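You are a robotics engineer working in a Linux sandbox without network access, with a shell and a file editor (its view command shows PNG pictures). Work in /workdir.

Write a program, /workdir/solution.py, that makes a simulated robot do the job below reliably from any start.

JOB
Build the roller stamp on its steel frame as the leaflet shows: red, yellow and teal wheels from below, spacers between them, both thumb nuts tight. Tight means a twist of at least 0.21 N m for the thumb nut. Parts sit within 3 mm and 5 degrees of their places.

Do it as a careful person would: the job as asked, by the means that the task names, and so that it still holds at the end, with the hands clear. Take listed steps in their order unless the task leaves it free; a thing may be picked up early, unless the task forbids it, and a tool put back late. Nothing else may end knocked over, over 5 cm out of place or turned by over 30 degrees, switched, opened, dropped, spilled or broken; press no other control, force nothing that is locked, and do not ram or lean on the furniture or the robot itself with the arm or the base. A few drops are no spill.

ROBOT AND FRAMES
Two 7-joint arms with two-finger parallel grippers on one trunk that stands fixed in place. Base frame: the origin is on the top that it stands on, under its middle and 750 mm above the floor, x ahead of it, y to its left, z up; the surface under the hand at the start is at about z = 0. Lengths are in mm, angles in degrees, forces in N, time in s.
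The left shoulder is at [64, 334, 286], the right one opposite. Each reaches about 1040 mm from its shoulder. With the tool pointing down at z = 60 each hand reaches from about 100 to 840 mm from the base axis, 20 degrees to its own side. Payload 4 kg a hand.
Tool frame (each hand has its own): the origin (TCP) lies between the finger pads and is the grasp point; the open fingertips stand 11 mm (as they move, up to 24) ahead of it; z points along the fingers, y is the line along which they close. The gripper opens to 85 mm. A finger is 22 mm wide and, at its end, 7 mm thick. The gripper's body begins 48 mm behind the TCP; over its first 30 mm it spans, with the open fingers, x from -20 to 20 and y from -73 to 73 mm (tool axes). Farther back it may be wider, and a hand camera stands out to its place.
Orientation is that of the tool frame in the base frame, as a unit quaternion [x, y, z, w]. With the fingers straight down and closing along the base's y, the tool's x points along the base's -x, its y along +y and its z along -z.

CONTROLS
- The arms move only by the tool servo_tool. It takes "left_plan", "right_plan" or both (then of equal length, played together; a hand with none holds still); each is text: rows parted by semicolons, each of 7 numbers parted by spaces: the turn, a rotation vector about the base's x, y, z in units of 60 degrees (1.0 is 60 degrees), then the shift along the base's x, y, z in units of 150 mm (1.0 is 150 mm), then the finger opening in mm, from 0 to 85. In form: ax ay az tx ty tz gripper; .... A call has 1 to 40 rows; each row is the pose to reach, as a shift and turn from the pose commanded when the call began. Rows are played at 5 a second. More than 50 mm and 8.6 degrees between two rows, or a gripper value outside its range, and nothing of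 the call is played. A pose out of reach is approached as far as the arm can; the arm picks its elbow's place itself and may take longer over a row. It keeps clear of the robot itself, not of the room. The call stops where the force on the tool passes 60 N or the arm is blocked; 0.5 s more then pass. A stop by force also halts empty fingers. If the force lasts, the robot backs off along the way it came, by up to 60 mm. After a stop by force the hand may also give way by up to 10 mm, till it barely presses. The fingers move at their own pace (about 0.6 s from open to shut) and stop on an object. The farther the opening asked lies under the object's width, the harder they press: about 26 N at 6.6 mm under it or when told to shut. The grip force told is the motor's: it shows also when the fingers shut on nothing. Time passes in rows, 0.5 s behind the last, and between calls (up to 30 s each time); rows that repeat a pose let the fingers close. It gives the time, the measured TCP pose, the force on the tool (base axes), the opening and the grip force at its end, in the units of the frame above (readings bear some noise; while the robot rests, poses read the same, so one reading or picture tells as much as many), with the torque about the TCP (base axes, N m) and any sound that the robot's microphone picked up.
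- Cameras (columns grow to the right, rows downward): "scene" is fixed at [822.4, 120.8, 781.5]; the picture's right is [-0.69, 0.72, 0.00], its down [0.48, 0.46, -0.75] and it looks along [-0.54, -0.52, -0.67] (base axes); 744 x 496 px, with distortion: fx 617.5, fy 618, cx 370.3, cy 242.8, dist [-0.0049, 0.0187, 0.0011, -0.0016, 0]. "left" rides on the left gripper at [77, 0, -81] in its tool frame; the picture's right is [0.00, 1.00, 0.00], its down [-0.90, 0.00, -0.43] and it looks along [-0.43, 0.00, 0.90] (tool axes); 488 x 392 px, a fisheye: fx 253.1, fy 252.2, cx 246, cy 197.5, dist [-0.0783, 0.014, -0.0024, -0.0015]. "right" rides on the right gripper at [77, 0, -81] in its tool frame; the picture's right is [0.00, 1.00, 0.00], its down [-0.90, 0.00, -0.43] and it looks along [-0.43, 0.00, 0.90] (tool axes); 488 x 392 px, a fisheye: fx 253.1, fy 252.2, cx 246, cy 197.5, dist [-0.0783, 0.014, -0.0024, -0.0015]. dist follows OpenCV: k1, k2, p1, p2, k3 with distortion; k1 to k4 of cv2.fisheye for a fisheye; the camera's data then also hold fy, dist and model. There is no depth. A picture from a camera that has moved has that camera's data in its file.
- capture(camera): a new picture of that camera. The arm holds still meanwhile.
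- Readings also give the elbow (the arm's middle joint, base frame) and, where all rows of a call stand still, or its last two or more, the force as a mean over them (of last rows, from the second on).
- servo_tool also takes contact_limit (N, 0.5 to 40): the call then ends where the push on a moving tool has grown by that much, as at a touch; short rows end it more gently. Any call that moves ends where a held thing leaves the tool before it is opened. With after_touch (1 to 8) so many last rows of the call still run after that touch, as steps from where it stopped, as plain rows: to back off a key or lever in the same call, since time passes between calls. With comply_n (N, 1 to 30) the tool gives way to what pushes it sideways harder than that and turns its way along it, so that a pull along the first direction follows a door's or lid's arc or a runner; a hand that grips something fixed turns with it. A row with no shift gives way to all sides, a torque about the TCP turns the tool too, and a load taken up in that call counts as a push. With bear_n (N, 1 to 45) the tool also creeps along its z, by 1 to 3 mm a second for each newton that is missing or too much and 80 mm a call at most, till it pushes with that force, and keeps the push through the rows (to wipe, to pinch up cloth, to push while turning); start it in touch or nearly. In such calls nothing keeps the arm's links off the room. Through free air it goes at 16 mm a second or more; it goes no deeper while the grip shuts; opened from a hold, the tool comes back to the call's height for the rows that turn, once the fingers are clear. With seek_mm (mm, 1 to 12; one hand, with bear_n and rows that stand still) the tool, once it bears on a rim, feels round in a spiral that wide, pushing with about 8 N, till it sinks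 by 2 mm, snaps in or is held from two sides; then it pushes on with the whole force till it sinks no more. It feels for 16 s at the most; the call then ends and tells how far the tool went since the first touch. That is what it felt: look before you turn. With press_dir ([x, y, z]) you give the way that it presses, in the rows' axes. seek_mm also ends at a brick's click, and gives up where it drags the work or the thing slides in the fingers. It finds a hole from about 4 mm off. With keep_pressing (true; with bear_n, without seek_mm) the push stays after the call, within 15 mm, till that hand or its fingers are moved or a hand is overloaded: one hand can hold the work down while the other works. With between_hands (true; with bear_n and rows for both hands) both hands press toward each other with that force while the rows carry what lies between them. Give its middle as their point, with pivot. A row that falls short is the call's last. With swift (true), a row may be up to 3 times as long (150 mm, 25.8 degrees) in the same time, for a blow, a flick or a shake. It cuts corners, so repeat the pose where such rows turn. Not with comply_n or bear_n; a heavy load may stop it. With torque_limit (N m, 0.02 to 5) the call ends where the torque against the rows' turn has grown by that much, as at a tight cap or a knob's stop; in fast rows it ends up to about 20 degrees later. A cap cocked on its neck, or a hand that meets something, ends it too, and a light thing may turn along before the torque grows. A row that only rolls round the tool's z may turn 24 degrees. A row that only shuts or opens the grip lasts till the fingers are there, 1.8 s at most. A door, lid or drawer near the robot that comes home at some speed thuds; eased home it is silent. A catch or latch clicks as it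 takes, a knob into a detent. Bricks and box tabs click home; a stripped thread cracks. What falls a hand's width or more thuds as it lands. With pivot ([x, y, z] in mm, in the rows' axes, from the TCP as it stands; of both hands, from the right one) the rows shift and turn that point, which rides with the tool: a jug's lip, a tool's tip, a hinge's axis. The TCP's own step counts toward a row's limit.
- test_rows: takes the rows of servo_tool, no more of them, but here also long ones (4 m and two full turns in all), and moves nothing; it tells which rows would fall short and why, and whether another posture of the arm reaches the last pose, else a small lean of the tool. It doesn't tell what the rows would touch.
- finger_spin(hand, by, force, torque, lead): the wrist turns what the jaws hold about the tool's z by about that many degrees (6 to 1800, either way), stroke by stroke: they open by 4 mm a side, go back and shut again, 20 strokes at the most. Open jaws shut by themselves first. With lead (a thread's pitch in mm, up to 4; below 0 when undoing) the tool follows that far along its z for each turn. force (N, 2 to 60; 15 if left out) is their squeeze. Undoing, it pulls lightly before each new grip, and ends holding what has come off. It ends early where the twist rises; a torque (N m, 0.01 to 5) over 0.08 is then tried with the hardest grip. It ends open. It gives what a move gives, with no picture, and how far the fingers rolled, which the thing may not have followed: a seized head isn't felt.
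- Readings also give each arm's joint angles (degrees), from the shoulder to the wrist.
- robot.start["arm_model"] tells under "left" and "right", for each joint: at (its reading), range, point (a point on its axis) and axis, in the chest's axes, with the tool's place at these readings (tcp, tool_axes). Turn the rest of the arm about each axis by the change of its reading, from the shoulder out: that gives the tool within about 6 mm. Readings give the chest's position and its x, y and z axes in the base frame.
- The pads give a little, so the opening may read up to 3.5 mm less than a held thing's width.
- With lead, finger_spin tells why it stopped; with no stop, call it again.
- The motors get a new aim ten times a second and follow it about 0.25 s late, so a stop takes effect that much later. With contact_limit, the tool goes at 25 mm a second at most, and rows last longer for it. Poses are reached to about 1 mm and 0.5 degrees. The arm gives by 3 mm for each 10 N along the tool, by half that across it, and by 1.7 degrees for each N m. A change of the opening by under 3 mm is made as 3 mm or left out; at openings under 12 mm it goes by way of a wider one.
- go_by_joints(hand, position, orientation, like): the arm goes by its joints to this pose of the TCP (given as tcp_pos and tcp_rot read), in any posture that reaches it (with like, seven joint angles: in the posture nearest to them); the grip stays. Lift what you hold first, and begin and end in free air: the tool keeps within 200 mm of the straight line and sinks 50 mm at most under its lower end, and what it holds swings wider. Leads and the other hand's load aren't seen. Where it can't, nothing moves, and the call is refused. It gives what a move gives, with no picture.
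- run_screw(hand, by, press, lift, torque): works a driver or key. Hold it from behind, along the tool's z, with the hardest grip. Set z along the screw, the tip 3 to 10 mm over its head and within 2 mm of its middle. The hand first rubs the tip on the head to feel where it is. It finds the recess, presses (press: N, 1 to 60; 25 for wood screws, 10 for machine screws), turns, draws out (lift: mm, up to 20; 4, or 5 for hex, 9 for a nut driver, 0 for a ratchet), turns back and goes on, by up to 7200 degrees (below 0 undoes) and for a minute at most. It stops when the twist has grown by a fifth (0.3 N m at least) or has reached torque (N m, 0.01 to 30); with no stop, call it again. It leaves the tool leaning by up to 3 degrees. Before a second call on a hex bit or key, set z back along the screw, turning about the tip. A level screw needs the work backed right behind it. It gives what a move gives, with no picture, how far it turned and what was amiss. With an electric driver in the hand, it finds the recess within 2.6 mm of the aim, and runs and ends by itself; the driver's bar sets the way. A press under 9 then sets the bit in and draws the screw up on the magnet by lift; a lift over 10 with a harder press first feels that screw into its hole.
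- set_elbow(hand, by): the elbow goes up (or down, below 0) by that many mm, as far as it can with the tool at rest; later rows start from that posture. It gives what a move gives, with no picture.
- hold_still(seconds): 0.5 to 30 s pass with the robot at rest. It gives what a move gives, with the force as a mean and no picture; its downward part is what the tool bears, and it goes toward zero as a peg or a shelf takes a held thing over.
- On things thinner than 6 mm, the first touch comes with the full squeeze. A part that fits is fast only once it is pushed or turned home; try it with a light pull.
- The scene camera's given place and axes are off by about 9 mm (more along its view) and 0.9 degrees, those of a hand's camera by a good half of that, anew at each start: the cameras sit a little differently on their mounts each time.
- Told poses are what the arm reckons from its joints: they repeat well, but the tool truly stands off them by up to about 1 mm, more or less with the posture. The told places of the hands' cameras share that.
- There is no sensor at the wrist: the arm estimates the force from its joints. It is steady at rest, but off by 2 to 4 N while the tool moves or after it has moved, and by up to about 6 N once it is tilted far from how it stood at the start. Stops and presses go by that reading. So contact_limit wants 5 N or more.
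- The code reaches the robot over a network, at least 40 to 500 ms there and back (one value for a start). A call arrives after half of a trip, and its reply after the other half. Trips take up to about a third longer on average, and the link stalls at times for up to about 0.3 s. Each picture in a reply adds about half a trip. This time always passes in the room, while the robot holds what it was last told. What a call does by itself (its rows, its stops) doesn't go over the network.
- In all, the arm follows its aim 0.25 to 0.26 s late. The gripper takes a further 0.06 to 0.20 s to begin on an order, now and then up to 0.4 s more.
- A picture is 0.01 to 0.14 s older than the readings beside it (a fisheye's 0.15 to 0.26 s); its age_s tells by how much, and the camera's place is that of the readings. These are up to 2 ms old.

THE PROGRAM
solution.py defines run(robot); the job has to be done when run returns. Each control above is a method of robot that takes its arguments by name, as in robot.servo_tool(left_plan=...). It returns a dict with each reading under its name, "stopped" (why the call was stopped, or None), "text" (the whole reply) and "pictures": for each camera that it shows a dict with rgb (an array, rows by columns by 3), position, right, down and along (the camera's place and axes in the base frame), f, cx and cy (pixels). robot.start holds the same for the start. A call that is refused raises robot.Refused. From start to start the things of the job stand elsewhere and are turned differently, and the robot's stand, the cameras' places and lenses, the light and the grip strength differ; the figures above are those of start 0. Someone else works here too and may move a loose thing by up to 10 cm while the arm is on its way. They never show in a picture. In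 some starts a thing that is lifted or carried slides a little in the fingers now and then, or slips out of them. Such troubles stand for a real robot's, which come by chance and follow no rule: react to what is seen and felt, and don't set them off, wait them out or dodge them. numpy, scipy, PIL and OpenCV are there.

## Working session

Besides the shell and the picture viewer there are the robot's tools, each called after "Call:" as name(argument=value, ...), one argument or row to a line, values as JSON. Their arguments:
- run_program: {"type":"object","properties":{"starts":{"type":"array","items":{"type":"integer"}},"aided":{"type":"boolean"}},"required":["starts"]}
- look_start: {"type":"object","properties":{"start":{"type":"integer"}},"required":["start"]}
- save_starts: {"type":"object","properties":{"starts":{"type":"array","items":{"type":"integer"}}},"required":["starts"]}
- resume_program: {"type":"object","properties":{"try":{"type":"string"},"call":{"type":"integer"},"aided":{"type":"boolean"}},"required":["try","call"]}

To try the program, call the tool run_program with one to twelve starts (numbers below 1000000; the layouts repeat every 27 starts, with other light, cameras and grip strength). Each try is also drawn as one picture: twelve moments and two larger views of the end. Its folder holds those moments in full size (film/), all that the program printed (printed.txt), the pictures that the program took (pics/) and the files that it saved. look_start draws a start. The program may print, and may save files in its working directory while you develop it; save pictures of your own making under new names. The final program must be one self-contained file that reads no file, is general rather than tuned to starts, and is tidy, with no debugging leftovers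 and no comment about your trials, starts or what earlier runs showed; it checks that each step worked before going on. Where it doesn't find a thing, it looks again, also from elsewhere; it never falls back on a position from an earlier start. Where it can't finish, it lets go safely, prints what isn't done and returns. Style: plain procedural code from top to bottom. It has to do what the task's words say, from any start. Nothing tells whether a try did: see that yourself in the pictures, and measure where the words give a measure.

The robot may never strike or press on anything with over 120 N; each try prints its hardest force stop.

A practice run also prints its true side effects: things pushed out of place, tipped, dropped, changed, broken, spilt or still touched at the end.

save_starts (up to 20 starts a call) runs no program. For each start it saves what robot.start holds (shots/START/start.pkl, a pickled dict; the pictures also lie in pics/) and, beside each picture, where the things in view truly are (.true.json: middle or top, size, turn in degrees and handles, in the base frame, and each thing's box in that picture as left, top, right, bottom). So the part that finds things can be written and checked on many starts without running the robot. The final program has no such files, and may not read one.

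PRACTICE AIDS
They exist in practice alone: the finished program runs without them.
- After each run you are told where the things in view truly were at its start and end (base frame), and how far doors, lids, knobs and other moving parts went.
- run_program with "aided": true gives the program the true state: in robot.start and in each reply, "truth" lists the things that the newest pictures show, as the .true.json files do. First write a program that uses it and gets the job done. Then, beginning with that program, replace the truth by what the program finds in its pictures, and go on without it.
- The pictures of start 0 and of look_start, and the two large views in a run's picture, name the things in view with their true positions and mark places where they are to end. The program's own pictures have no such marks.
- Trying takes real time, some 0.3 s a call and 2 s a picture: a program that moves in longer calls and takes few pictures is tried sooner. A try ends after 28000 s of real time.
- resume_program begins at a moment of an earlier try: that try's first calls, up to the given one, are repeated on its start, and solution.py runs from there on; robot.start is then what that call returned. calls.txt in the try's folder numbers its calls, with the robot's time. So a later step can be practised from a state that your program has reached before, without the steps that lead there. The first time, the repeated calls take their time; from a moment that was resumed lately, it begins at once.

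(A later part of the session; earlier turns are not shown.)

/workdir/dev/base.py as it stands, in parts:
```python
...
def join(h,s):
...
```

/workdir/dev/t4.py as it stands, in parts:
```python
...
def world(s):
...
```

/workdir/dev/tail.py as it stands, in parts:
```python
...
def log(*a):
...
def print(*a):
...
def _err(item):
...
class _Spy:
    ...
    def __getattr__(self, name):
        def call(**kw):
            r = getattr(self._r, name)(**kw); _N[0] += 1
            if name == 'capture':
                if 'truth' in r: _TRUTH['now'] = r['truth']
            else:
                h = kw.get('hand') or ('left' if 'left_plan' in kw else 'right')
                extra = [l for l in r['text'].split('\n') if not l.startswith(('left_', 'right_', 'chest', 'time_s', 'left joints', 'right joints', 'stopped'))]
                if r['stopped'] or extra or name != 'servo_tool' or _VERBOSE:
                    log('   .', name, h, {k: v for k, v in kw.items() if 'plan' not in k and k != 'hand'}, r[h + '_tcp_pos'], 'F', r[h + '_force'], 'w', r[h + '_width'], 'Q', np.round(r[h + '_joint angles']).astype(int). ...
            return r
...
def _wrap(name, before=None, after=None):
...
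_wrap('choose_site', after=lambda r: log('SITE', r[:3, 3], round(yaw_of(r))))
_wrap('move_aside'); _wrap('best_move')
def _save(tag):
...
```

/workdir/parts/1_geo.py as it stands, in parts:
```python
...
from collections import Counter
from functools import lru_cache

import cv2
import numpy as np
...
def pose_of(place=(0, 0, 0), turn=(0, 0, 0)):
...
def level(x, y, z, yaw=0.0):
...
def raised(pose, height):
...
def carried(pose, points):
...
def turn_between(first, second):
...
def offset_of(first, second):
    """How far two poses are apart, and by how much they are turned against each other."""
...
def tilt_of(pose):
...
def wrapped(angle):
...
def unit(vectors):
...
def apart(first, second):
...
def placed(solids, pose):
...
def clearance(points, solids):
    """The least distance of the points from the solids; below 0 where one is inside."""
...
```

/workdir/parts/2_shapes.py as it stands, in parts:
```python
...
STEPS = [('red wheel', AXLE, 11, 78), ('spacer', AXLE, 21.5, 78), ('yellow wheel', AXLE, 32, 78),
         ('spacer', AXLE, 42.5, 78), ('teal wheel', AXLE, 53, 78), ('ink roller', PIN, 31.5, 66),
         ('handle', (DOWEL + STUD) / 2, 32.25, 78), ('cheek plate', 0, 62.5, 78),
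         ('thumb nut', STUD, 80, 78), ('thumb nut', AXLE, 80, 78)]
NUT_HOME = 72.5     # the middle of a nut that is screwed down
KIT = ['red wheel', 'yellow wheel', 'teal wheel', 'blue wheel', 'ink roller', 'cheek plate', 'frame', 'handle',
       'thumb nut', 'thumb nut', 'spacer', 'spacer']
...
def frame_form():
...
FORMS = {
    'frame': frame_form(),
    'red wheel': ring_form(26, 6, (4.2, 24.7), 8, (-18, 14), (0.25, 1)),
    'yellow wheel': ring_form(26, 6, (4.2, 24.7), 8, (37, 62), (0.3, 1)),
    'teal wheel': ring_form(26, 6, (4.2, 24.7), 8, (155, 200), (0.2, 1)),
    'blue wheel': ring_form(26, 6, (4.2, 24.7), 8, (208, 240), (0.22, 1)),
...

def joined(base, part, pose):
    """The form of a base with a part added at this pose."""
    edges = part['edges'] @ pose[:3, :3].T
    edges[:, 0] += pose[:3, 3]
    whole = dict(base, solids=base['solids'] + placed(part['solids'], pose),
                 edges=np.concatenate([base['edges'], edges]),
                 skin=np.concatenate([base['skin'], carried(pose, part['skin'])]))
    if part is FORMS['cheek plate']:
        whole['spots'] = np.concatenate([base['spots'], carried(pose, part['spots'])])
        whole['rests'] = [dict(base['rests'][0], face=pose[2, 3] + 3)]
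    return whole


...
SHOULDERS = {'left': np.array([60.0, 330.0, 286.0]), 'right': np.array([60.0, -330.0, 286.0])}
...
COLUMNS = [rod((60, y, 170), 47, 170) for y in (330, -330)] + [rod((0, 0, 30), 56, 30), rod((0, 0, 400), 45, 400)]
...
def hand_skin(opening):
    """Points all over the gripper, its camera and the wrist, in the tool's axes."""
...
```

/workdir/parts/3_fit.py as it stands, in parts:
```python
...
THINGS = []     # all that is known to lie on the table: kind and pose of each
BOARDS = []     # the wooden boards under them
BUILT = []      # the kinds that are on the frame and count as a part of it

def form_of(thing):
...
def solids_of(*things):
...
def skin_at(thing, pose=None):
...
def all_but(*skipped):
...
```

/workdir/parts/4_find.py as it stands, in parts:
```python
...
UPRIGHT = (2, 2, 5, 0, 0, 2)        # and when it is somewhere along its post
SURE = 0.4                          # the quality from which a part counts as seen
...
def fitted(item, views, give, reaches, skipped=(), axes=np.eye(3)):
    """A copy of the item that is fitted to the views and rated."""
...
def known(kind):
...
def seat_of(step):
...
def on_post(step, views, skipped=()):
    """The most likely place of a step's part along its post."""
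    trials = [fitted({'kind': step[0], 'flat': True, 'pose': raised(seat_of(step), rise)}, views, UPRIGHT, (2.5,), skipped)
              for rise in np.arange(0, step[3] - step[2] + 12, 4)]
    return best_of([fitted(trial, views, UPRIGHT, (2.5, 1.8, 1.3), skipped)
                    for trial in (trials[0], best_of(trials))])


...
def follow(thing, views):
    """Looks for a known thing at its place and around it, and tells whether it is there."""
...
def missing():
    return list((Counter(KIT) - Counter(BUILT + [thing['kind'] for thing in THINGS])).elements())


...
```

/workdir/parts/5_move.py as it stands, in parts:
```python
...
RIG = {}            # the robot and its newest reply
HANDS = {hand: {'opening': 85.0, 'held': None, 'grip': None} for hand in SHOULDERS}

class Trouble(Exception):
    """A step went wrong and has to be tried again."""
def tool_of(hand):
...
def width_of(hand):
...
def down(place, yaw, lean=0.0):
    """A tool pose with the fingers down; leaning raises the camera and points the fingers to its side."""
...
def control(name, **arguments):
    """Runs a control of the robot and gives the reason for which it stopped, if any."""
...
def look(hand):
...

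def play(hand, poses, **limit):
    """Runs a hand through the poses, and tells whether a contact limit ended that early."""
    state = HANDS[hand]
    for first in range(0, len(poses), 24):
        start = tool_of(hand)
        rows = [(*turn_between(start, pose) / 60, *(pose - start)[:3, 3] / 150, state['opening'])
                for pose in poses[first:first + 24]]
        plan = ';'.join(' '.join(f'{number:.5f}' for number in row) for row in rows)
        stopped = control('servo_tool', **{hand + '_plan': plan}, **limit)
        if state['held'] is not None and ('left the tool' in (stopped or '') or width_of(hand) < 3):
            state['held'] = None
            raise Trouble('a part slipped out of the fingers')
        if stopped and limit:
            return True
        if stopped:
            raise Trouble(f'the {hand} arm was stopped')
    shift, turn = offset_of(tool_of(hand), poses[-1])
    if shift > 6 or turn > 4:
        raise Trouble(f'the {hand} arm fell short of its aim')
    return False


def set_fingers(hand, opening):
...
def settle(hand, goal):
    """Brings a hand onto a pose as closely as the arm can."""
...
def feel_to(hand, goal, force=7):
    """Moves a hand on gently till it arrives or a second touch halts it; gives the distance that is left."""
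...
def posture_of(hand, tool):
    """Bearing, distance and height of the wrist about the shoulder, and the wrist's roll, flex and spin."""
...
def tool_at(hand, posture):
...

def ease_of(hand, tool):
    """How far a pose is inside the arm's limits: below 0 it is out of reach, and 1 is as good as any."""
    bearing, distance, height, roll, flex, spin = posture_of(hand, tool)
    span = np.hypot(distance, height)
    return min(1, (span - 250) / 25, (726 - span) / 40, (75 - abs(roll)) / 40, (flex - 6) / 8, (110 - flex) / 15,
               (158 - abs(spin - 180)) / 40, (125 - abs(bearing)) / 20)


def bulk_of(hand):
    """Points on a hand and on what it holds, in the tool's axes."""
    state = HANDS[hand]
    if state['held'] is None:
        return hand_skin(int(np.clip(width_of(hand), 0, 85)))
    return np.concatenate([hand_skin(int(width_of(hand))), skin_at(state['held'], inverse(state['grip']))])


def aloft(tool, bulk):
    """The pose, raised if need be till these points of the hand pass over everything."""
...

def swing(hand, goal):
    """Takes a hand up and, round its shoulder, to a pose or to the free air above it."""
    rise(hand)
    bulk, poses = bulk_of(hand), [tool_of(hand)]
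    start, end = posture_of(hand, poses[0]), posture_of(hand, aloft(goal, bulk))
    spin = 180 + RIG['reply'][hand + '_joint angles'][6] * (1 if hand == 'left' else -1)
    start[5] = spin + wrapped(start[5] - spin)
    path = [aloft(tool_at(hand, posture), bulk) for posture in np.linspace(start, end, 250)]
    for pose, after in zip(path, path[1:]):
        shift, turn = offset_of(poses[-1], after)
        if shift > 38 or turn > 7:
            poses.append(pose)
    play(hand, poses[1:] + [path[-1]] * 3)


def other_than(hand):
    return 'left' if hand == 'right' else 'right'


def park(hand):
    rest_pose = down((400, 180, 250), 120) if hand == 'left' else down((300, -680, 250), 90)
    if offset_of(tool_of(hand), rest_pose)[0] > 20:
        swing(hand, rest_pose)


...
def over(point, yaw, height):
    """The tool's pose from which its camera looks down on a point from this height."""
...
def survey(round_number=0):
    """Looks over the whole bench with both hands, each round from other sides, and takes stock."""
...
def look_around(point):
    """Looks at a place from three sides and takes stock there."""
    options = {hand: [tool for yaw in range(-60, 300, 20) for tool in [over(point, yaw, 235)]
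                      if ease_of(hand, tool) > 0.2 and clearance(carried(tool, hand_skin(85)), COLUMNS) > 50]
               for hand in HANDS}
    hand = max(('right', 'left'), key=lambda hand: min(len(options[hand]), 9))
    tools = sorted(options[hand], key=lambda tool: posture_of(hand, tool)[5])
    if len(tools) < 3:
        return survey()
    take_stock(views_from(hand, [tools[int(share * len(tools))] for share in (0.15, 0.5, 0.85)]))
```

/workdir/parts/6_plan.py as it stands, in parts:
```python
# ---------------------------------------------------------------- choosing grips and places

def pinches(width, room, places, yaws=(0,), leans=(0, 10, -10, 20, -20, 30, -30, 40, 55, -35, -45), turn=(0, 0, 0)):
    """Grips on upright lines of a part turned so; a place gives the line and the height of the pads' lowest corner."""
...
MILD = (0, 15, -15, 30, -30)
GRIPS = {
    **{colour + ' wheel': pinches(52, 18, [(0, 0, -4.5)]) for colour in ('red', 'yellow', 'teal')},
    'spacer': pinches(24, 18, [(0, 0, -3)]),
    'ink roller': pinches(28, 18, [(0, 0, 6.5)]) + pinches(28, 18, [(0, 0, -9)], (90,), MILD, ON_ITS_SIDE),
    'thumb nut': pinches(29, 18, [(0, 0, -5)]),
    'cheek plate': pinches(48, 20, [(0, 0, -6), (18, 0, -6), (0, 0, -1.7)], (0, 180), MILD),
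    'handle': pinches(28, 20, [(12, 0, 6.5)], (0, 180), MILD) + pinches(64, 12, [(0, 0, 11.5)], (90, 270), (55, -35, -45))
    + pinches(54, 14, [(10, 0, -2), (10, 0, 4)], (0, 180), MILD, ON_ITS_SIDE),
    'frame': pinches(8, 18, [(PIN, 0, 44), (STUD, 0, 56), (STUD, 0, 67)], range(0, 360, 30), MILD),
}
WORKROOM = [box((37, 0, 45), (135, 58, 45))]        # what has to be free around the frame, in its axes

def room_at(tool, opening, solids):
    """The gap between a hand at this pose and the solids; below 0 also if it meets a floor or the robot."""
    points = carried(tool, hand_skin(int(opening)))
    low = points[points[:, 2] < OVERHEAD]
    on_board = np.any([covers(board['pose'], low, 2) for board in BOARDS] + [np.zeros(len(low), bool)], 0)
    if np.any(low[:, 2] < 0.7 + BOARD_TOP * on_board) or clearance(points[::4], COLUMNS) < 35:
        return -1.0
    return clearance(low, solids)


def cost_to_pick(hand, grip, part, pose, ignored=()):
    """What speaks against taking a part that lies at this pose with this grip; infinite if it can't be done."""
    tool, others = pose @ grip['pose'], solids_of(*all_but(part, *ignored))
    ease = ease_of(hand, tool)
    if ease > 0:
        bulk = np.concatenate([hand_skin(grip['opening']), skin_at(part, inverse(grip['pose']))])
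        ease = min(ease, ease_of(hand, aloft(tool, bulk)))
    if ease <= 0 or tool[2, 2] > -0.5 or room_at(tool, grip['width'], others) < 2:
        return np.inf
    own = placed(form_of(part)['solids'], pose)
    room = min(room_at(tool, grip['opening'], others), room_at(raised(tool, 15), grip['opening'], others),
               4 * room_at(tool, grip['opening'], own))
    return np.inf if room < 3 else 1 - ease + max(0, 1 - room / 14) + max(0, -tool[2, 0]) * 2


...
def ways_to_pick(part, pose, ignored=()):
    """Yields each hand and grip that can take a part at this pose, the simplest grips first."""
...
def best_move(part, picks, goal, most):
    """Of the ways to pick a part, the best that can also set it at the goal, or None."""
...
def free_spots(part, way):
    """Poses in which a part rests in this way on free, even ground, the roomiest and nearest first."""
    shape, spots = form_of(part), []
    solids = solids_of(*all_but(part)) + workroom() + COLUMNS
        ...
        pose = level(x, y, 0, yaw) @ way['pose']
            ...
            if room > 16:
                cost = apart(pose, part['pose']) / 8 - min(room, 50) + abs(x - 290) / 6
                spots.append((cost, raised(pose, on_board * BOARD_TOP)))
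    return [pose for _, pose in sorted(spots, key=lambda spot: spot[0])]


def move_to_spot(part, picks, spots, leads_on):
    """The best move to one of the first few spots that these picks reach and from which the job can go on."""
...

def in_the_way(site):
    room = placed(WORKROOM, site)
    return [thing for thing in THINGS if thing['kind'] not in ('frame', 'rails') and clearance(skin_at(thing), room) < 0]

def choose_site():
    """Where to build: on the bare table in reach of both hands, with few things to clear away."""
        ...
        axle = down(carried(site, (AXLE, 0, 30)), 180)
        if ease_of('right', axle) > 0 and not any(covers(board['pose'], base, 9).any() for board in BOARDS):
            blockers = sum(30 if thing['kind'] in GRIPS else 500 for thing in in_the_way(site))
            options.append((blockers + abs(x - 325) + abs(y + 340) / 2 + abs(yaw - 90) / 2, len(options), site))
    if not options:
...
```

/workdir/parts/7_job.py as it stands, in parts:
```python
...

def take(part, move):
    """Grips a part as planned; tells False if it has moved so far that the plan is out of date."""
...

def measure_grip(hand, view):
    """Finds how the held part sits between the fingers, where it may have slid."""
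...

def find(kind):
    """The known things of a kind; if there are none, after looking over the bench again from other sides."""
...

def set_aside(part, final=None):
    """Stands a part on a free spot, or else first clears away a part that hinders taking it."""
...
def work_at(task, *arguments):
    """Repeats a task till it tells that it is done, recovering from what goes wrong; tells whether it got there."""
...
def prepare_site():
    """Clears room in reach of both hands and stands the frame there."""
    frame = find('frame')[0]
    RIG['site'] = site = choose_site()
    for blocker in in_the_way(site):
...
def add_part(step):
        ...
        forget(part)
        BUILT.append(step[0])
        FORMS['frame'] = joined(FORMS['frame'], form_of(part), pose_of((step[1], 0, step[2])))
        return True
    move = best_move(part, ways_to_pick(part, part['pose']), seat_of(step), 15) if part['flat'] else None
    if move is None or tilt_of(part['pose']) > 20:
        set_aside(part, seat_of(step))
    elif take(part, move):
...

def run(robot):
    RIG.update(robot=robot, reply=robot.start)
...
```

```bash
cd /workdir
python3 - <<'E'
def sub(p,pairs):
    s=open(p).read()
    for a,b in pairs:
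        assert s.count(a)==1,(p,a,s.count(a)); s=s.replace(a,b)
    open(p,'w').write(s)
def between(p,a,b,new):
    s=open(p).read(); i=s.index(a); j=s.index(b,i) if b else len(s); open(p,'w').write(s[:i]+new+s[j:])
between('parts/2_shapes.py','def joined','# ------','''def assembly_form(steps):
    """The form of the frame with the parts of these steps on it."""
    whole = frame_form()
    for kind, along, height, _ in steps:
        part, place = FORMS[kind], np.array([along, 0, height])
        whole['solids'] += placed(part['solids'], pose_of(place))
        whole['edges'] = np.concatenate([whole['edges'], part['edges'] + np.outer((1, 0, 0, 0), place)])
        whole['skin'] = np.concatenate([whole['skin'], part['skin'] + place])
        if kind == 'cheek plate':
            whole['spots'] = np.concatenate([whole['spots'], part['spots'] + place])
            whole['rests'][0]['face'] = height + 3
    return whole


''')
sub('parts/3_fit.py',[("BUILT = []      # the kinds that are on the frame and count as a part of it","BUILT = []      # the steps whose parts are on the frame and count as a part of it")])
sub('parts/4_find.py',[("Counter(BUILT + [thing['kind'] for thing in THINGS])).elements())","Counter([step[0] for step in BUILT] + [t['kind'] for t in THINGS])).elements())"),
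("""    trials = [fitted({'kind': step[0], 'flat': True, 'pose': raised(seat_of(step), rise)}, views, UPRIGHT, (2.5,), skipped)
              for rise in np.arange(0, step[3] - step[2] + 12, 4)]
""","""    poses = [raised(seat_of(step), rise) for rise in np.arange(0, step[3] - step[2] + 12, 4)]
    trials = [fitted({'kind': step[0], 'flat': True, 'pose': pose}, views, UPRIGHT, (2.5,), skipped) for pose in poses]
""")])
p='parts/5_move.py'
sub(p,[("HANDS = {hand: {'opening': 85.0, 'held': None, 'grip': None} for hand in SHOULDERS}","HANDS = {hand: {'opening': 85.0, 'held': None, 'grip': None, 'shunned': []} for hand in SHOULDERS}"),
("down((400, 180, 250), 120)","down((400, 400, 250), 170)"),
("""        rows = [(*turn_between(start, pose) / 60, *(pose - start)[:3, 3] / 150, state['opening'])
                for pose in poses[first:first + 24]]
        plan = ';'.join(' '.join(f'{number:.5f}' for number in row) for row in rows)
        stopped = control('servo_tool', **{hand + '_plan': plan}, **limit)
""","""        stopped = control('servo_tool', **plan_of(hand, poses[first:first + 24]), **limit)
"""),("        start = tool_of(hand)\n        stopped","        stopped"),
("def play(hand",'''def plan_of(hand, poses):
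    """The rows that take a hand through the poses, as the argument of a control."""
    start, turn, rows = tool_of(hand), np.zeros(3), []
    for pose in poses:
        short = turn_between(start, pose)
        turn = min((short, short - 360 * unit(short)), key=lambda option: np.linalg.norm(option - turn))
        rows.append((*turn / 60, *(pose - start)[:3, 3] / 150, HANDS[hand]['opening']))
    return {hand + '_plan': ';'.join(' '.join(f'{number:.5f}' for number in row) for row in rows)}


def play(hand'''),
("""        raise Trouble(f'the {hand} arm fell short of its aim')""","""        state['shunned'].append(poses[-1])
        raise Trouble(f'the {hand} arm fell short of its aim')"""),
("""[tool for yaw in range(-60, 300, 20) for tool in [over(point, yaw, 235)]
                      if ease_of(hand, tool) > 0.2 and clearance(carried(tool, hand_skin(85)), COLUMNS) > 50]
               for hand in HANDS}""","""[tool for tool in sides if ease_of(hand, tool) > 0.4] for hand in HANDS}"""),
("    options = {hand: [tool for tool in sides","    sides = [over(point, yaw, 235) for yaw in range(0, 360, 15)]\n    options = {hand: [tool for tool in sides"),
("if len(tools) < 3:","if len(tools) < 3 or len(BOARDS) < 2:"),
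])
between(p,'def ease_of','def bulk_of','''def ease_of(hand, tool):
    """How far a pose is inside the arm's limits: below 0 it is out of reach, and 1 is as good as any."""
    bearing, distance, height, roll, flex, spin = posture_of(hand, tool)
    span, inward = np.hypot(distance, height), bearing if hand == 'right' else -bearing
    ease = min(1, (span - 250) / 25, (726 - span) / 40, (75 - abs(roll)) / 40, (flex - 6) / 8, (110 - flex) / 15,
               (158 - abs(spin - 180)) / 40, (104 - inward) / 15, (125 + inward) / 15)
    if ease <= 0 or any(np.all(np.less(offset_of(tool, pose), (20, 12))) for pose in HANDS[hand]['shunned']):
        return min(ease, 0)
    return min(ease, (clearance(carried(tool, hand_skin(56)[::3]), COLUMNS) - 12) / 35)


''')
between(p,'def swing','def other_than','''def path_to(hand, goal):
    """Poses that lead a raised hand round its shoulder to a goal, or to the free air above it."""
    bulk, poses = bulk_of(hand), [tool_of(hand)]
    start, end = posture_of(hand, poses[0]), posture_of(hand, aloft(goal, bulk))
    spin = 180 + RIG['reply'][hand + '_joint angles'][6] * (1 if hand == 'left' else -1)
    start[5] = spin + wrapped(start[5] - spin)
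    path = [aloft(tool_at(hand, posture), bulk) for posture in np.linspace(start, end, 250)]
    for pose, after in zip(path, path[1:]):
        shift, turn = offset_of(poses[-1], after)
        if shift > 38 or turn > 7:
            poses.append(pose)
    return poses[1:] + path[-1:]


def swing(hand, goal):
    rise(hand)
    poses = path_to(hand, goal)
    play(hand, poses + poses[-1:] * 2)


def within_reach(hand, tool):
    """Asks the robot whether a swing and a descent lead to this pose, which is shunned from then on if not."""
    poses = path_to(hand, tool)[::-2][::-1] + [tool]
    try:
        reached = 'fall short' not in RIG['robot'].test_rows(**plan_of(hand, poses))['text']
    except RIG['robot'].Refused:
        return True
    if not reached:
        HANDS[hand]['shunned'].append(tool)
    return reached


''')
p='parts/6_plan.py'
sub(p,[(" or clearance(points[::4], COLUMNS) < 35:",":"),("below 0 also if it meets a floor or the robot","below 0 also if it meets the table or a board"),
("tool[2, 2] > -0.5 or room_at","tool[2, 2] > -0.4 or room_at"),("abs(yaw - 90) / 2, len","abs(yaw - 90) * 1.2, len"),
("ease_of('right', axle) > 0 ","ease_of('right', axle) > 0.35 "),
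("""    'handle': pinches(28, 20, [(12, 0, 6.5)], (0, 180), MILD) + pinches(64, 12, [(0, 0, 11.5)], (90, 270), (55, -35, -45))
""","""    'handle': pinches(28, 20, [(12, 0, 6.5)], (0, 180), MILD)
    + pinches(64, 12, [(0, 0, 11.5)], (90, 270), (55, -35, -45))
"""),
("WORKROOM =","HOLDS = pinches(26, 28, [(123, 0, 18)], leans=(65, 55))     # on the built-in handle, in the frame's axes\nWORKROOM ="),
("""    return [thing for thing in THINGS if thing['kind'] not in ('frame', 'rails') and clearance(skin_at(thing), room) < 0]""",
"""    return [thing for thing in all_but(*known('frame'), *known('rails')) if clearance(skin_at(thing), room) < 0]"""),
])
p='parts/7_job.py'
between(p,'def take(','def measure_grip','''def close_on(part, move):
    """Grips a part as planned; tells False if the plan doesn't hold, as when the part has been moved."""
    hand, grip = move['hand'], move['grip']
    park(other_than(hand))
    rise(hand)
    set_fingers(hand, grip['opening'])
    if not all(within_reach(hand, move[end] @ grip['pose']) for end in ('start', 'goal')):
        return False
    part['pose'] = move['start']
    swing(hand, part['pose'] @ grip['pose'])
    lowest = carried(part['pose'] @ grip['pose'], hand_skin(grip['opening']))[:, 2].min()
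    for height in (skin_at(part)[:, 2].max() + 9 - lowest, 0):
        if not follow(part, [look(hand)]):
            raise Trouble(f"the {part['kind']} is not where it was")
        shift, turn = offset_of(part['pose'], move['start'])
        if shift > 5 or turn > 5:
            return False
        tool = part['pose'] @ grip['pose']
        settle(hand, raised(tool, tool_of(hand)[2, 3] - tool[2, 3]))
        if feel_to(hand, raised(tool, height), 8) > 2:
            raise Trouble(f"the hand met something on its way to the {part['kind']}")
    set_fingers(hand, 0)
    if abs(width_of(hand) - grip['width'] + 1) > 3:
        raise Trouble(f"the fingers missed the {part['kind']}")
    return True


def take(part, move):
    if not close_on(part, move):
        return False
    HANDS[move['hand']].update(held=part, grip=move['grip']['pose'])
    rise(move['hand'])
    return True


''')
between(p,'def find(','def set_aside','''def look_for(kinds):
    """Surveys the bench, from other sides each time, while something of these kinds is missing."""
    for round_number in range(3):
        if set(kinds) & set(missing()):
            survey(round_number)
    return True


def find(kind):
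    if not known(kind):
        look_for([kind])
    if not known(kind):
        raise Trouble(f'there is no {kind} to be seen')
    return known(kind)


''')
sub(p,[("""        BUILT.append(step[0])
        FORMS['frame'] = joined(FORMS['frame'], form_of(part), pose_of((step[1], 0, step[2])))
""","""        BUILT.append(list(step))
        FORMS['frame'] = assembly_form(BUILT)
"""),("    frame = find('frame')[0]\n    part = min(","    find('frame')\n    part = min("),
("if move is None or tilt_of(part['pose']) > 20:","if move is None or move['grip']['cost'] > 2.1 or tilt_of(part['pose']) > 20:")])
between(p,'def run(',None,'''def see_nut(step, views):
    """Measures where a nut is on its post."""
    if not follow(known('frame')[0], views):
        raise Trouble('the stamp is not where it was')
    FORMS['frame'] = assembly_form([other for other in BUILT if other is not step])
    nut = on_post((*step[:2], NUT_HOME, step[3]), views)
    if nut['quality'] >= SURE:
        step[2] = nut['pose'][2, 3]
    FORMS['frame'] = assembly_form(BUILT)
    if nut['quality'] < SURE:
        raise Trouble('a thumb nut is not to be seen on its post')
    return nut['pose'][:3, 3]


def screw_down(step):
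    """Spins a nut with the right hand till it is down on the cheek plate and has taken the twist."""
    grip, views = GRIPS['thumb nut'][0], []
    set_fingers('right', grip['opening'])
    for _ in range(8):
        bearing = posture_of('right', down(seat_of(step)[:3, 3], 0))[0]
        swing('right', level(*seat_of(step)[:3, 3], bearing + 225) @ raised(grip['pose'], 15))
        place = see_nut(step, views + [look('right')])
        tool = level(*place[:2], max(step[2], NUT_HOME) + 1, bearing + 225) @ grip['pose']
        settle('right', raised(tool, 18))
        if feel_to('right', tool, 8) > 2:
            raise Trouble('the hand met something on its way to a thumb nut')
        settle('right', tool)
        stopped = control('finger_spin', hand='right', by=1800, lead=PITCH, torque=TWIST)
        HANDS['right']['opening'] = width_of('right')
        set_fingers('right', grip['opening'])
        views = [look('right')]
        rise('right')
        if 'torque asked for' in (stopped or ''):
            see_nut(step, views + [look('right')])
            if step[2] < NUT_HOME + 1.5:
                return
    raise Trouble('a thumb nut does not come tight')


def tighten_nuts():
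    """Holds the stamp by its handle with the left hand and tightens both nuts, then each of them once more."""
    frame = find('frame')[0]
    holds = [grip for grip in HOLDS if cost_to_pick('left', grip, frame, frame['pose']) < np.inf]
    if not holds:
        raise Trouble('the left hand has no room to hold the handle')
    if not close_on(frame, {'hand': 'left', 'grip': holds[0], 'start': frame['pose'], 'goal': frame['pose']}):
        return False
    for step in BUILT[-2:] * 2:
        screw_down(step)
    park('right')
    set_fingers('left', holds[0]['opening'])
    park('left')
    return True


def run(robot):
    RIG.update(robot=robot, reply=robot.start)
    work_at(look_for, KIT)
    work_at(prepare_site)
    for step in STEPS:
        if not work_at(add_part, step):
            print('Not done:', step[0])
            return
    work_at(tighten_nuts)
''')
sub('parts/2_shapes.py',[("NUT_HOME = 72.5     # the middle of a nut that is screwed down","NUT_HOME = 72.3     # the middle of a nut that is screwed down\nPITCH, TWIST = 1.25, 0.4        # the nuts' thread, and the twist in N m that leaves them tight with a margin")])
sub('dev/tail.py',[("_wrap('move_aside');","_wrap('within_reach', after=lambda r, h, t: r or log('  UNREACHABLE', h, t[:3, 3].round(), posture_of(h, t).round()))\n_wrap('see_nut', after=lambda r, s, v: log('  nut', s[1], r.round(1), 'post', seat_of(s)[:2, 3].round(1), _err({'kind': 'thumb nut', 'pose': pose_of(r)})))\n_wrap('move_aside');"),
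("            else:\n                h = kw.get","            elif name != 'test_rows':\n                h = kw.get")])
E
dev/mk
(python3 dev/t4.py q 0 1 2 3 4 5 6 7 8 9 10 11 12 > /tmp/a.txt 2>&1 &  python3 dev/t4.py q 13 14 15 16 17 18 19 20 21 22 23 24 25 26 > /tmp/b.txt 2>&1; wait); cat /tmp/a.txt /tmp/b.txt | uniq | sed 's/ spaR0.. yelR0.. spaR0.. teaR0.. inkR0..//' | cut -c1-200
```

```text
0 True [ 325. -343.] 80 fraL1.2 redR1.2 hanL0.7 cheR0.7 thuR0.0 thuR0.0 2.2
1 True [ 325. -343.] 90 fraL1.0 redR1.2 hanR0.1 cheR0.7 thuR0.0 thuR0.0 2.2
    handle [  97. -228.   27.] left cost 3.45 grip 2.20 w 64 pick [-61. 614. -51. -49.  81. 318.] place [-56. 608. -51. -61.  69. 311.] at [ 174. -304.   27.  120.] 3.3
    handle [ 174. -304.   27.] left cost 3.50 grip 2.20 w 64 pick [-56. 608. -51. -61.  69. 311.] place [-56. 608. -51. -61.  69. 311.] at [ 174. -304.   27.  120.] 4.9
    handle [ 174. -304.   27.] left cost 3.50 grip 2.20 w 64 pick [-56. 608. -51. -61.  69. 311.] place [-56. 608. -51. -61.  69. 311.] at [ 174. -304.   27.  120.] 6.5
    handle [ 174. -304.   27.] left cost 3.50 grip 2.20 w 64 pick [-56. 608. -51. -61.  69. 311.] place [-56. 608. -51. -61.  69. 311.] at [ 174. -304.   27.  120.] 8.0
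    handle [ 174. -304.   27.] left cost 3.50 grip 2.20 w 64 pick [-56. 608. -51. -61.  69. 311.] place [-56. 608. -51. -61.  69. 311.] at [ 174. -304.   27.  120.] 9.5
    handle [ 174. -304.   27.] left cost 3.50 grip 2.20 w 64 pick [-56. 608. -51. -61.  69. 311.] place [-56. 608. -51. -61.  69. 311.] at [ 174. -304.   27.  120.] 11.0
    handle [ 174. -304.   27.] left cost 3.50 grip 2.20 w 64 pick [-56. 608. -51. -61.  69. 311.] place [-56. 608. -51. -61.  69. 311.] at [ 174. -304.   27.  120.] 12.5
    handle [ 174. -304.   27.] left cost 3.50 grip 2.20 w 64 pick [-56. 608. -51. -61.  69. 311.] place [-56. 608. -51. -61.  69. 311.] at [ 174. -304.   27.  120.] 14.0
    handle [ 174. -304.   27.] left cost 3.50 grip 2.20 w 64 pick [-56. 608. -51. -61.  69. 311.] place [-56. 608. -51. -61.  69. 311.] at [ 174. -304.   27.  120.] 15.4
    handle [ 174. -304.   27.] left cost 3.50 grip 2.20 w 64 pick [-56. 608. -51. -61.  69. 311.] place [-56. 608. -51. -61.  69. 311.] at [ 174. -304.   27.  120.] 16.9
    handle [ 174. -304.   27.] left cost 3.50 grip 2.20 w 64 pick [-56. 608. -51. -61.  69. 311.] place [-56. 608. -51. -61.  69. 311.] at [ 174. -304.   27.  120.] 18.3
    handle [ 174. -304.   27.] left cost 3.50 grip 2.20 w 64 pick [-56. 608. -51. -61.  69. 311.] place [-56. 608. -51. -61.  69. 311.] at [ 174. -304.   27.  120.] 19.7
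    handle [ 174. -304.   27.] left cost 3.50 grip 2.20 w 64 pick [-56. 608. -51. -61.  69. 311.] place [-56. 608. -51. -61.  69. 311.] at [ 174. -304.   27.  120.] 21.1
    handle [ 174. -304.   27.] left cost 3.50 grip 2.20 w 64 pick [-56. 608. -51. -61.  69. 311.] place [-56. 608. -51. -61.  69. 311.] at [ 174. -304.   27.  120.] 22.6
2 False [ 325. -343.] 90 fraL0.7 redR0.8 hanL3.4 hanL3.5 hanL3.5 hanL3.5 hanL3.5 hanL3.5 hanL3.5 hanL3.5 hanL3.5 hanL3.5 hanL3.5 hanL3.5 hanL3.5 hanL3.5 22.6
3 True [ 325. -343.] 90 fraL0.7 redR1.5 hanL0.3 cheR1.1 thuR0.0 thuR0.0 2.1
    frame [ 160. -346.    0.] left cost 2.20 grip 0.40 w 8 pick [-81. 627. 103.  -0.  64. 102.] place [-68. 695. 103.  -0.  79. 112.] at [ 325. -371.    0.   90.] 0.4
4 True [ 325. -371.] 90 fraL2.2 redR0.6 hanR0.0 cheR0.4 thuR0.0 thuR0.0 1.9
5 True [ 325. -343.] 90 hanL0.0 fraL0.7 redR1.2 hanR0.5 cheR0.1 thuR0.0 thuR0.0 3.5
6 True [ 325. -343.] 90 hanL0.0 fraL0.7 redR1.2 hanL0.3 cheR0.3 thuR0.0 thuR0.0 3.4
    frame [ 177. -355.    0.] left cost 2.13 grip 0.60 w 8 pick [-77. 630.  83.  -8.  49. 208.] place [-63. 686.  83. -14.  66. 241.] at [ 325. -343.    0.   90.] 1.8
7 True [ 325. -343.] 90 hanR0.0 fraL2.1 redR1.5 hanR0.0 cheR0.6 thuR0.0 thuR0.0 3.4
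    handle [ 198. -256.   14.] left cost 4.71 grip 2.20 w 64 pick [-59. 681.  -7. -30.  84. 129.] place [-56. 661. -51. -58.  74. 301.] at [ 198. -352.   27.  120.] 6.5
8 True [ 325. -343.] 90 fraL0.7 redR1.0 hanL0.8 hanL4.7 hanL0.9 cheR0.2 thuR0.0 thuR0.0 6.8
9 True [ 335. -350.] 90 fraL2.0 redR0.6 hanR0.0 cheR0.3 thuR0.0 thuR0.0 2.1
10 True [ 325. -364.] 90 fraL1.0 redR0.7 hanL0.7 cheL1.0 thuR0.0 thuR0.0 2.0
11 True [ 325. -343.] 90 hanR0.0 fraL0.9 redR0.8 hanR0.0 cheR0.3 thuR0.0 thuR0.0 3.7
    handle [ 198. -256.   14.] left cost 4.78 grip 2.20 w 64 pick [-59. 472.  -7. -74.  31. 127.] place [-56. 678. -51. -43.  96. 314.] at [ 174. -232.   27.  -90.] 6.4
12 True [ 325. -343.] 90 fraL0.8 redR0.8 hanL0.2 hanL4.8 hanL1.3 cheR0.4 thuR0.0 thuR0.0 6.7
    handle [ 93. -79.  27.] left cost 2.79 grip 1.00 w 28 pick [-86. 483.  72.   2.  55. 184.] place [-51. 413.  72. -17.  42. 143.] at [246.   8.  27. 180.] 3.2
13 True [ 325. -343.] 90 fraL1.4 redR1.5 hanL2.8 hanR0.0 cheL0.9 thuR0.0 thuR0.0 3.5
14 True [ 325. -343.] 90 fraL1.0 redR1.3 hanL0.3 cheR0.5 thuR0.0 thuR0.0 2.2
    handle [270. -40.  22.] left cost 4.05 grip 2.20 w 64 pick [-41. 558.   1. -24.  71. 152.] place [-43. 649. -43. -34.  98. 326.] at [ 270. -112.   35.   90.] 6.2
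15 True [ 325. -343.] 90 hanL0.0 fraL0.8 redR0.8 hanL4.1 hanR0.5 cheR0.4 thuR0.0 thuR0.0 6.4
    handle [ 279. -224.   14.] right cost 4.14 grip 2.20 w 64 pick [ 56. 379.  -7. -27.  48. 168.] place [-81. 644. -51.  31.  99.  30.] at [ 294. -736.   27.  -30.] 1.8
16 True [ 325. -343.] 90 hanR4.1 fraL0.7 redR1.5 hanR0.0 cheR0.3 thuR0.0 thuR0.0 3.8
    frame [ 156. -363.    0.] left cost 2.48 grip 1.60 w 8 pick [-70. 529.  64. -45.  34. 268.] place [-55. 604.  64. -37.  48. 269.] at [ 325. -364.    0.   90.] 0.3
17 True [ 325. -364.] 90 fraL2.5 redR1.2 hanL1.0 cheL1.2 thuR0.4 thuR0.0 2.1
18 True [ 325. -343.] 90 hanL0.0 fraL0.7 redR0.8 hanL0.3 cheL1.0 thuR0.0 thuR0.0 3.6
19 True [ 325. -350.] 90 fraL0.9 redR0.8 hanL0.4 cheR0.6 thuR0.0 thuR0.0 2.0
20 True [ 325. -357.] 90 fraL1.1 redR0.9 hanR0.1 cheL1.1 thuR0.0 thuR0.0 2.1
    handle [ 358. -240.   14.] right cost 4.78 grip 2.20 w 64 pick [-21. 334.  -7.  56.  39. 192.] place [-16. 557. -51. -36.  83. 334.] at [ 366. -616.   27.  120.] 1.9
21 True [ 325. -343.] 90 hanR4.8 fraL1.0 redR0.8 hanR0.0 cheL1.4 thuR0.0 thuR0.0 4.0
22 True [ 325. -343.] 80 fraL1.1 redR1.5 hanL0.4 cheL0.9 thuL0.1 thuR0.0 2.2
23 True [ 325. -357.] 90 fraL1.0 redR0.8 hanL0.6 cheR0.3 thuR0.0 thuR0.0 2.0
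24 True [ 325. -350.] 90 fraL0.7 redR0.8 hanR0.0 cheR0.8 thuR0.0 thuR0.0 2.0
25 True [ 325. -343.] 90 hanR0.0 fraL0.7 redR1.2 hanR0.0 cheR0.8 thuR0.0 thuR0.0 3.6
26 True [ 325. -350.] 90 fraL1.8 redR0.8 hanR0.3 cheR1.2 thuR0.0 thuR0.0 2.0
```

```bash
cd /workdir
cat > dev/ed.py <<'E'
def sub(p,pairs):
    p='/workdir/'+p; s=open(p).read()
    for a,b in pairs:
        assert s.count(a)==1,(p,a,s.count(a)); s=s.replace(a,b)
    open(p,'w').write(s)
def between(p,a,b,new):
    p='/workdir/'+p; s=open(p).read(); i=s.index(a); j=s.index(b,i) if b else len(s); open(p,'w').write(s[:i]+new+s[j:])
E
python3 - <<'E'
exec(open('/workdir/dev/ed.py').read())
p='parts/6_plan.py'
sub(p,[("cost = apart(pose, part['pose']) / 8 - min(room, 50) + abs(x - 290) / 6\n","""cramped = max(0, 290 - np.hypot(*(pose[:2, 3] - SHOULDERS['right'][:2])))
                cost = apart(pose, part['pose']) / 8 - min(room, 50) + abs(x - 270) / 6 + cramped / 2
""")])
between(p,'def move_to_spot','def in_the_way','''def move_home(part, pose, seat):
    """The best move of a part from this pose onto its post, with a grip that is sure enough for that; or None."""
    picks = takewhile(lambda pick: pick['grip']['cost'] <= 2, ways_to_pick(part, pose))
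    return best_move(part, picks, seat, 15)


def move_to_spot(part, picks, spots, count, onward=None):
    """The best of the first so many moves to one of the spots, together with the move onward from there; or None."""
    moves = []
    for spot in spots if picks else ():
        move = best_move(part, picks, spot, 1)
        after = move and (onward(spot) if onward else {'cost': 0})
        if after:
            moves.append(dict(move, cost=move['cost'] + after['cost'] + 0.02 * len(moves)))
        if len(moves) == count:
            break
    return min(moves, key=lambda move: move['cost'], default=None)


def move_aside(part, picks, seat=None):
    """A move that stands a part on a free spot from which it gets to its seat, or lays it where it can be stood up."""
    standing, *lying = (free_spots(part, way)[:150] for way in form_of(part)['rests'])

    def home_from(spot):
        return move_home(part, spot, seat) if seat is not None else {'cost': 0}

    def upright_from(spot):
        return move_to_spot(part, list(ways_to_pick(part, spot)), standing[:40], 10)

    moves = [move_to_spot(part, picks, standing, 16, home_from)]
    if lying and (moves[0] is None or moves[0]['cost'] > 5.5):
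        moves.append(move_to_spot(part, picks, lying[0], 12, upright_from))
    return min(filter(None, moves), key=lambda move: move['cost'], default=None)


''')
sub(p,[("def move_to_spot(part, picks, spots, count, onward=None):","def move_to_spot(part, picks, spots, count, onward=lambda spot: {'cost': 0}):"),("move and (onward(spot) if onward else {'cost': 0})","move and onward(spot)")])
sub('parts/1_geo.py',[("from functools import lru_cache\n","from functools import lru_cache\nfrom itertools import takewhile\n")])
sub('parts/7_job.py',[("""    move = best_move(part, ways_to_pick(part, part['pose']), seat_of(step), 15) if part['flat'] else None
    if move is None or move['grip']['cost'] > 2.1 or tilt_of(part['pose']) > 20:
""","""    move = move_home(part, part['pose'], seat_of(step)) if part['flat'] else None
    if move is None:
""")])
E
dev/mk
(python3 dev/t4.py q 0 2 8 12 13 > /tmp/a.txt 2>&1 &  python3 dev/t4.py q 15 16 21 5 7 > /tmp/b.txt 2>&1; wait); cat /tmp/a.txt /tmp/b.txt | uniq | sed 's/ spaR0.. yelR0.. spaR0.. teaR0.. inkR0..//' | cut -c1-200
```

```text
0 True [ 325. -343.] 80 fraL1.2 redR1.2 hanL0.7 cheR0.7 thuR0.0 thuR0.0 2.3
    handle [  97. -228.   27.] left cost 3.78 grip 2.20 w 64 pick [-61. 614. -51. -49.  81. 318.] place [-82. 700. -43.  54.  22. 115.] at [ 294. -592.   35. -150.] 3.5
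2 True [ 325. -343.] 90 fraL0.7 redR0.8 hanL3.8 hanR0.0 cheR0.6 thuR0.0 thuR0.0 3.8
    handle [  86. -147.   14.] left cost 4.57 grip 0.00 w 54 pick [-87. 488.  55.   0.  38. 191.] place [-61. 434.  63.   0.  33. 209.] at [270. -40.  22. -90.] 16.7
    handle [270. -40.  22.] left cost 4.00 grip 2.20 w 64 pick [-41. 558.   1. -24.  71. 152.] place [-80. 704. -43.  50.  21. 120.] at [ 318. -592.   35. -150.] 18.5
8 True [ 325. -343.] 90 fraL0.7 redR1.0 hanL4.6 hanL4.0 hanR0.0 cheR0.2 thuR0.0 thuR0.0 18.7
    handle [ 180. -229.   14.] left cost 4.22 grip 0.00 w 54 pick [-79. 570.  55.  -0.  49.  96.] place [-63. 458.  63.  -0.  36. 177.] at [270. -88.  22. 120.] 7.9
    handle [270. -88.  22.] left cost 4.29 grip 2.20 w 64 pick [-87. 523.   1.  36.  60. 218.] place [-78. 708. -43.  44.  21. 127.] at [ 342. -592.   35. -150.] 9.9
12 True [ 325. -343.] 90 fraL0.8 redR0.8 hanL4.2 hanL4.3 hanR0.0 cheR0.4 thuR0.0 thuR0.0 10.2
    handle [ 93. -79.  27.] left cost 2.79 grip 1.00 w 28 pick [-86. 483.  72.   2.  55. 184.] place [-51. 413.  72. -17.  42. 143.] at [246.   8.  27. 180.] 3.1
13 True [ 325. -343.] 90 fraL1.4 redR1.5 hanL2.8 hanR0.0 cheL0.9 thuR0.0 thuR0.0 3.4
    handle [ 273. -235.   14.] left cost 4.09 grip 0.00 w 54 pick [-69. 610.  55.  -0.  56. 126.] place [-61. 434.  63.   0.  33. 209.] at [270. -40.  22. -90.] 5.5
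    handle [270. -40.  22.] left cost 3.98 grip 2.20 w 64 pick [-41. 558.   1. -24.  71. 152.] place [-70. 697. -43. -54.  20. 244.] at [ 294. -592.   35.  180.] 9.5
15 True [ 325. -343.] 90 hanL4.1 fraL0.8 redR0.8 hanL4.0 hanR0.0 cheR0.4 thuR0.0 thuR0.0 9.8
    handle [ 279. -224.   14.] right cost 4.19 grip 2.20 w 64 pick [ 56. 379.  -7. -27.  48. 168.] place [-92. 539. -51.  46.  76.  29.] at [ 270. -736.   27.  -60.] 2.2
16 True [ 325. -343.] 90 hanR4.2 fraL0.7 redR1.5 hanR0.0 cheR0.3 thuR0.0 thuR0.0 4.2
    handle [ 358. -240.   14.] right cost 4.80 grip 2.20 w 64 pick [-21. 334.  -7.  56.  39. 192.] place [-16. 557. -51. -36.  83. 334.] at [ 366. -616.   27.  120.] 2.0
21 True [ 325. -343.] 90 hanR4.8 fraL1.0 redR0.8 hanR0.0 cheL1.4 thuR0.0 thuR0.0 4.2
5 True [ 325. -343.] 90 hanL0.1 fraL0.7 redR1.2 hanR0.0 cheR0.1 thuR0.0 thuR0.0 3.7
    frame [ 177. -355.    0.] left cost 2.13 grip 0.60 w 8 pick [-77. 630.  83.  -8.  49. 208.] place [-63. 686.  83. -14.  66. 241.] at [ 325. -343.    0.   90.] 1.8
7 True [ 325. -343.] 90 hanR0.0 fraL2.1 redR1.5 hanR0.0 cheR0.6 thuR0.0 thuR0.0 3.3
```

```bash
cd /workdir
python3 - <<'E'
exec(open('/workdir/dev/ed.py').read())
sub('parts/5_move.py',[("""    span, inward = np.hypot(distance, height), bearing if hand == 'right' else -bearing
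""","""    span, side = np.hypot(distance, height), 1 if hand == 'right' else -1
    inward, across = side * bearing, side * tool[1, 3] - (470 if hand == 'left' else 90)
"""),("(125 + inward) / 15)","(125 + inward) / 15, -across / 40)")])
E
cat > dev/t5.py <<'E'
__name__='x'
exec(open('/workdir/dev/t4.py').read())
for s in map(int,sys.argv[1:]):
    world(s); RIG['site']=choose_site(); known('frame')[0]['pose']=RIG['site']
    h=known('handle')[0]; print(s,h['pose'].round(2)[:3].tolist())
    for g in GRIPS['handle']:
        if g['width']!=28: continue
        T=h['pose']@g['pose']
        others=solids_of(*all_but(h)); own=placed(FORMS['handle']['solids'],h['pose'])
        print('  ',round(g['cost'],1),T[:3,2].round(2).tolist(),[round(float(ease_of(k,T)),2) for k in HANDS],posture_of('left',T).round(),clearance(carried(T,hand_skin(56)),COLUMNS),'room closed %.1f open %.1f own %.1f'%(room_at(T,28,others),room_at(T,48,others),room_at(T,48,own)))
E
python3 dev/t5.py 2
```

```text
2 [[-0.09, -1.0, 0.0, 97.4], [1.0, -0.09, 0.0, -227.85], [0.0, 0.0, 1.0, 27.25]]
   0.0 [-0.0, 0.0, -1.0] [-0.91, -4.23] [-86. 547.  81.  -0.  49. 179.] -19.798176361329357 room closed 45.1 open 44.6 own 10.0
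   0.6 [0.02, -0.26, -0.97] [-0.24, -1.48] [-86. 463.  72.   1.  22. 178.] -1.4617392915969276 room closed 47.1 open 45.9 own 10.0
   1.0 [-0.02, 0.26, -0.97] [-1.27, -6.42] [-86. 632.  72.  -0.  76. 179.] -34.47946744177696 room closed 45.6 open 45.9 own 10.0
   1.2 [0.04, -0.5, -0.87] [-2.45, -0.49] [-87. 383.  42. 173.   7.   5.] 3.6496175332551033 room closed 44.3 open 44.2 own 10.0
   2.0 [-0.04, 0.5, -0.87] [-1.6, -6.73] [-86. 711.  42.  -0. 107. 179.] -45.86567218917099 room closed 47.9 open 48.7 own 10.0
   0.0 [0.0, -0.0, -1.0] [-0.52, -4.23] [-86. 547.  81.   0.  49. 359.] 24.95377151656487 room closed 45.1 open 44.6 own 10.0
   0.6 [-0.02, 0.26, -0.97] [-0.53, -6.42] [-86. 632.  72.  -0.  76. 359.] -33.33002116260675 room closed 45.6 open 45.9 own 10.0
   1.0 [0.02, -0.26, -0.97] [-0.49, -1.48] [-86. 463.  72.   1.  22. 358.] 52.68634465217366 room closed 47.1 open 45.9 own 10.0
   1.2 [-0.04, 0.5, -0.87] [-0.53, -6.73] [-86. 711.  42.  -0. 107. 359.] -45.399358073397984 room closed 47.9 open 48.7 own 10.0
   2.0 [0.04, -0.5, -0.87] [-2.45, -0.23] [-87. 383.  42. 173.   7. 185.] 4.01451916716001 room closed 44.3 open 44.2 own 10.0
```

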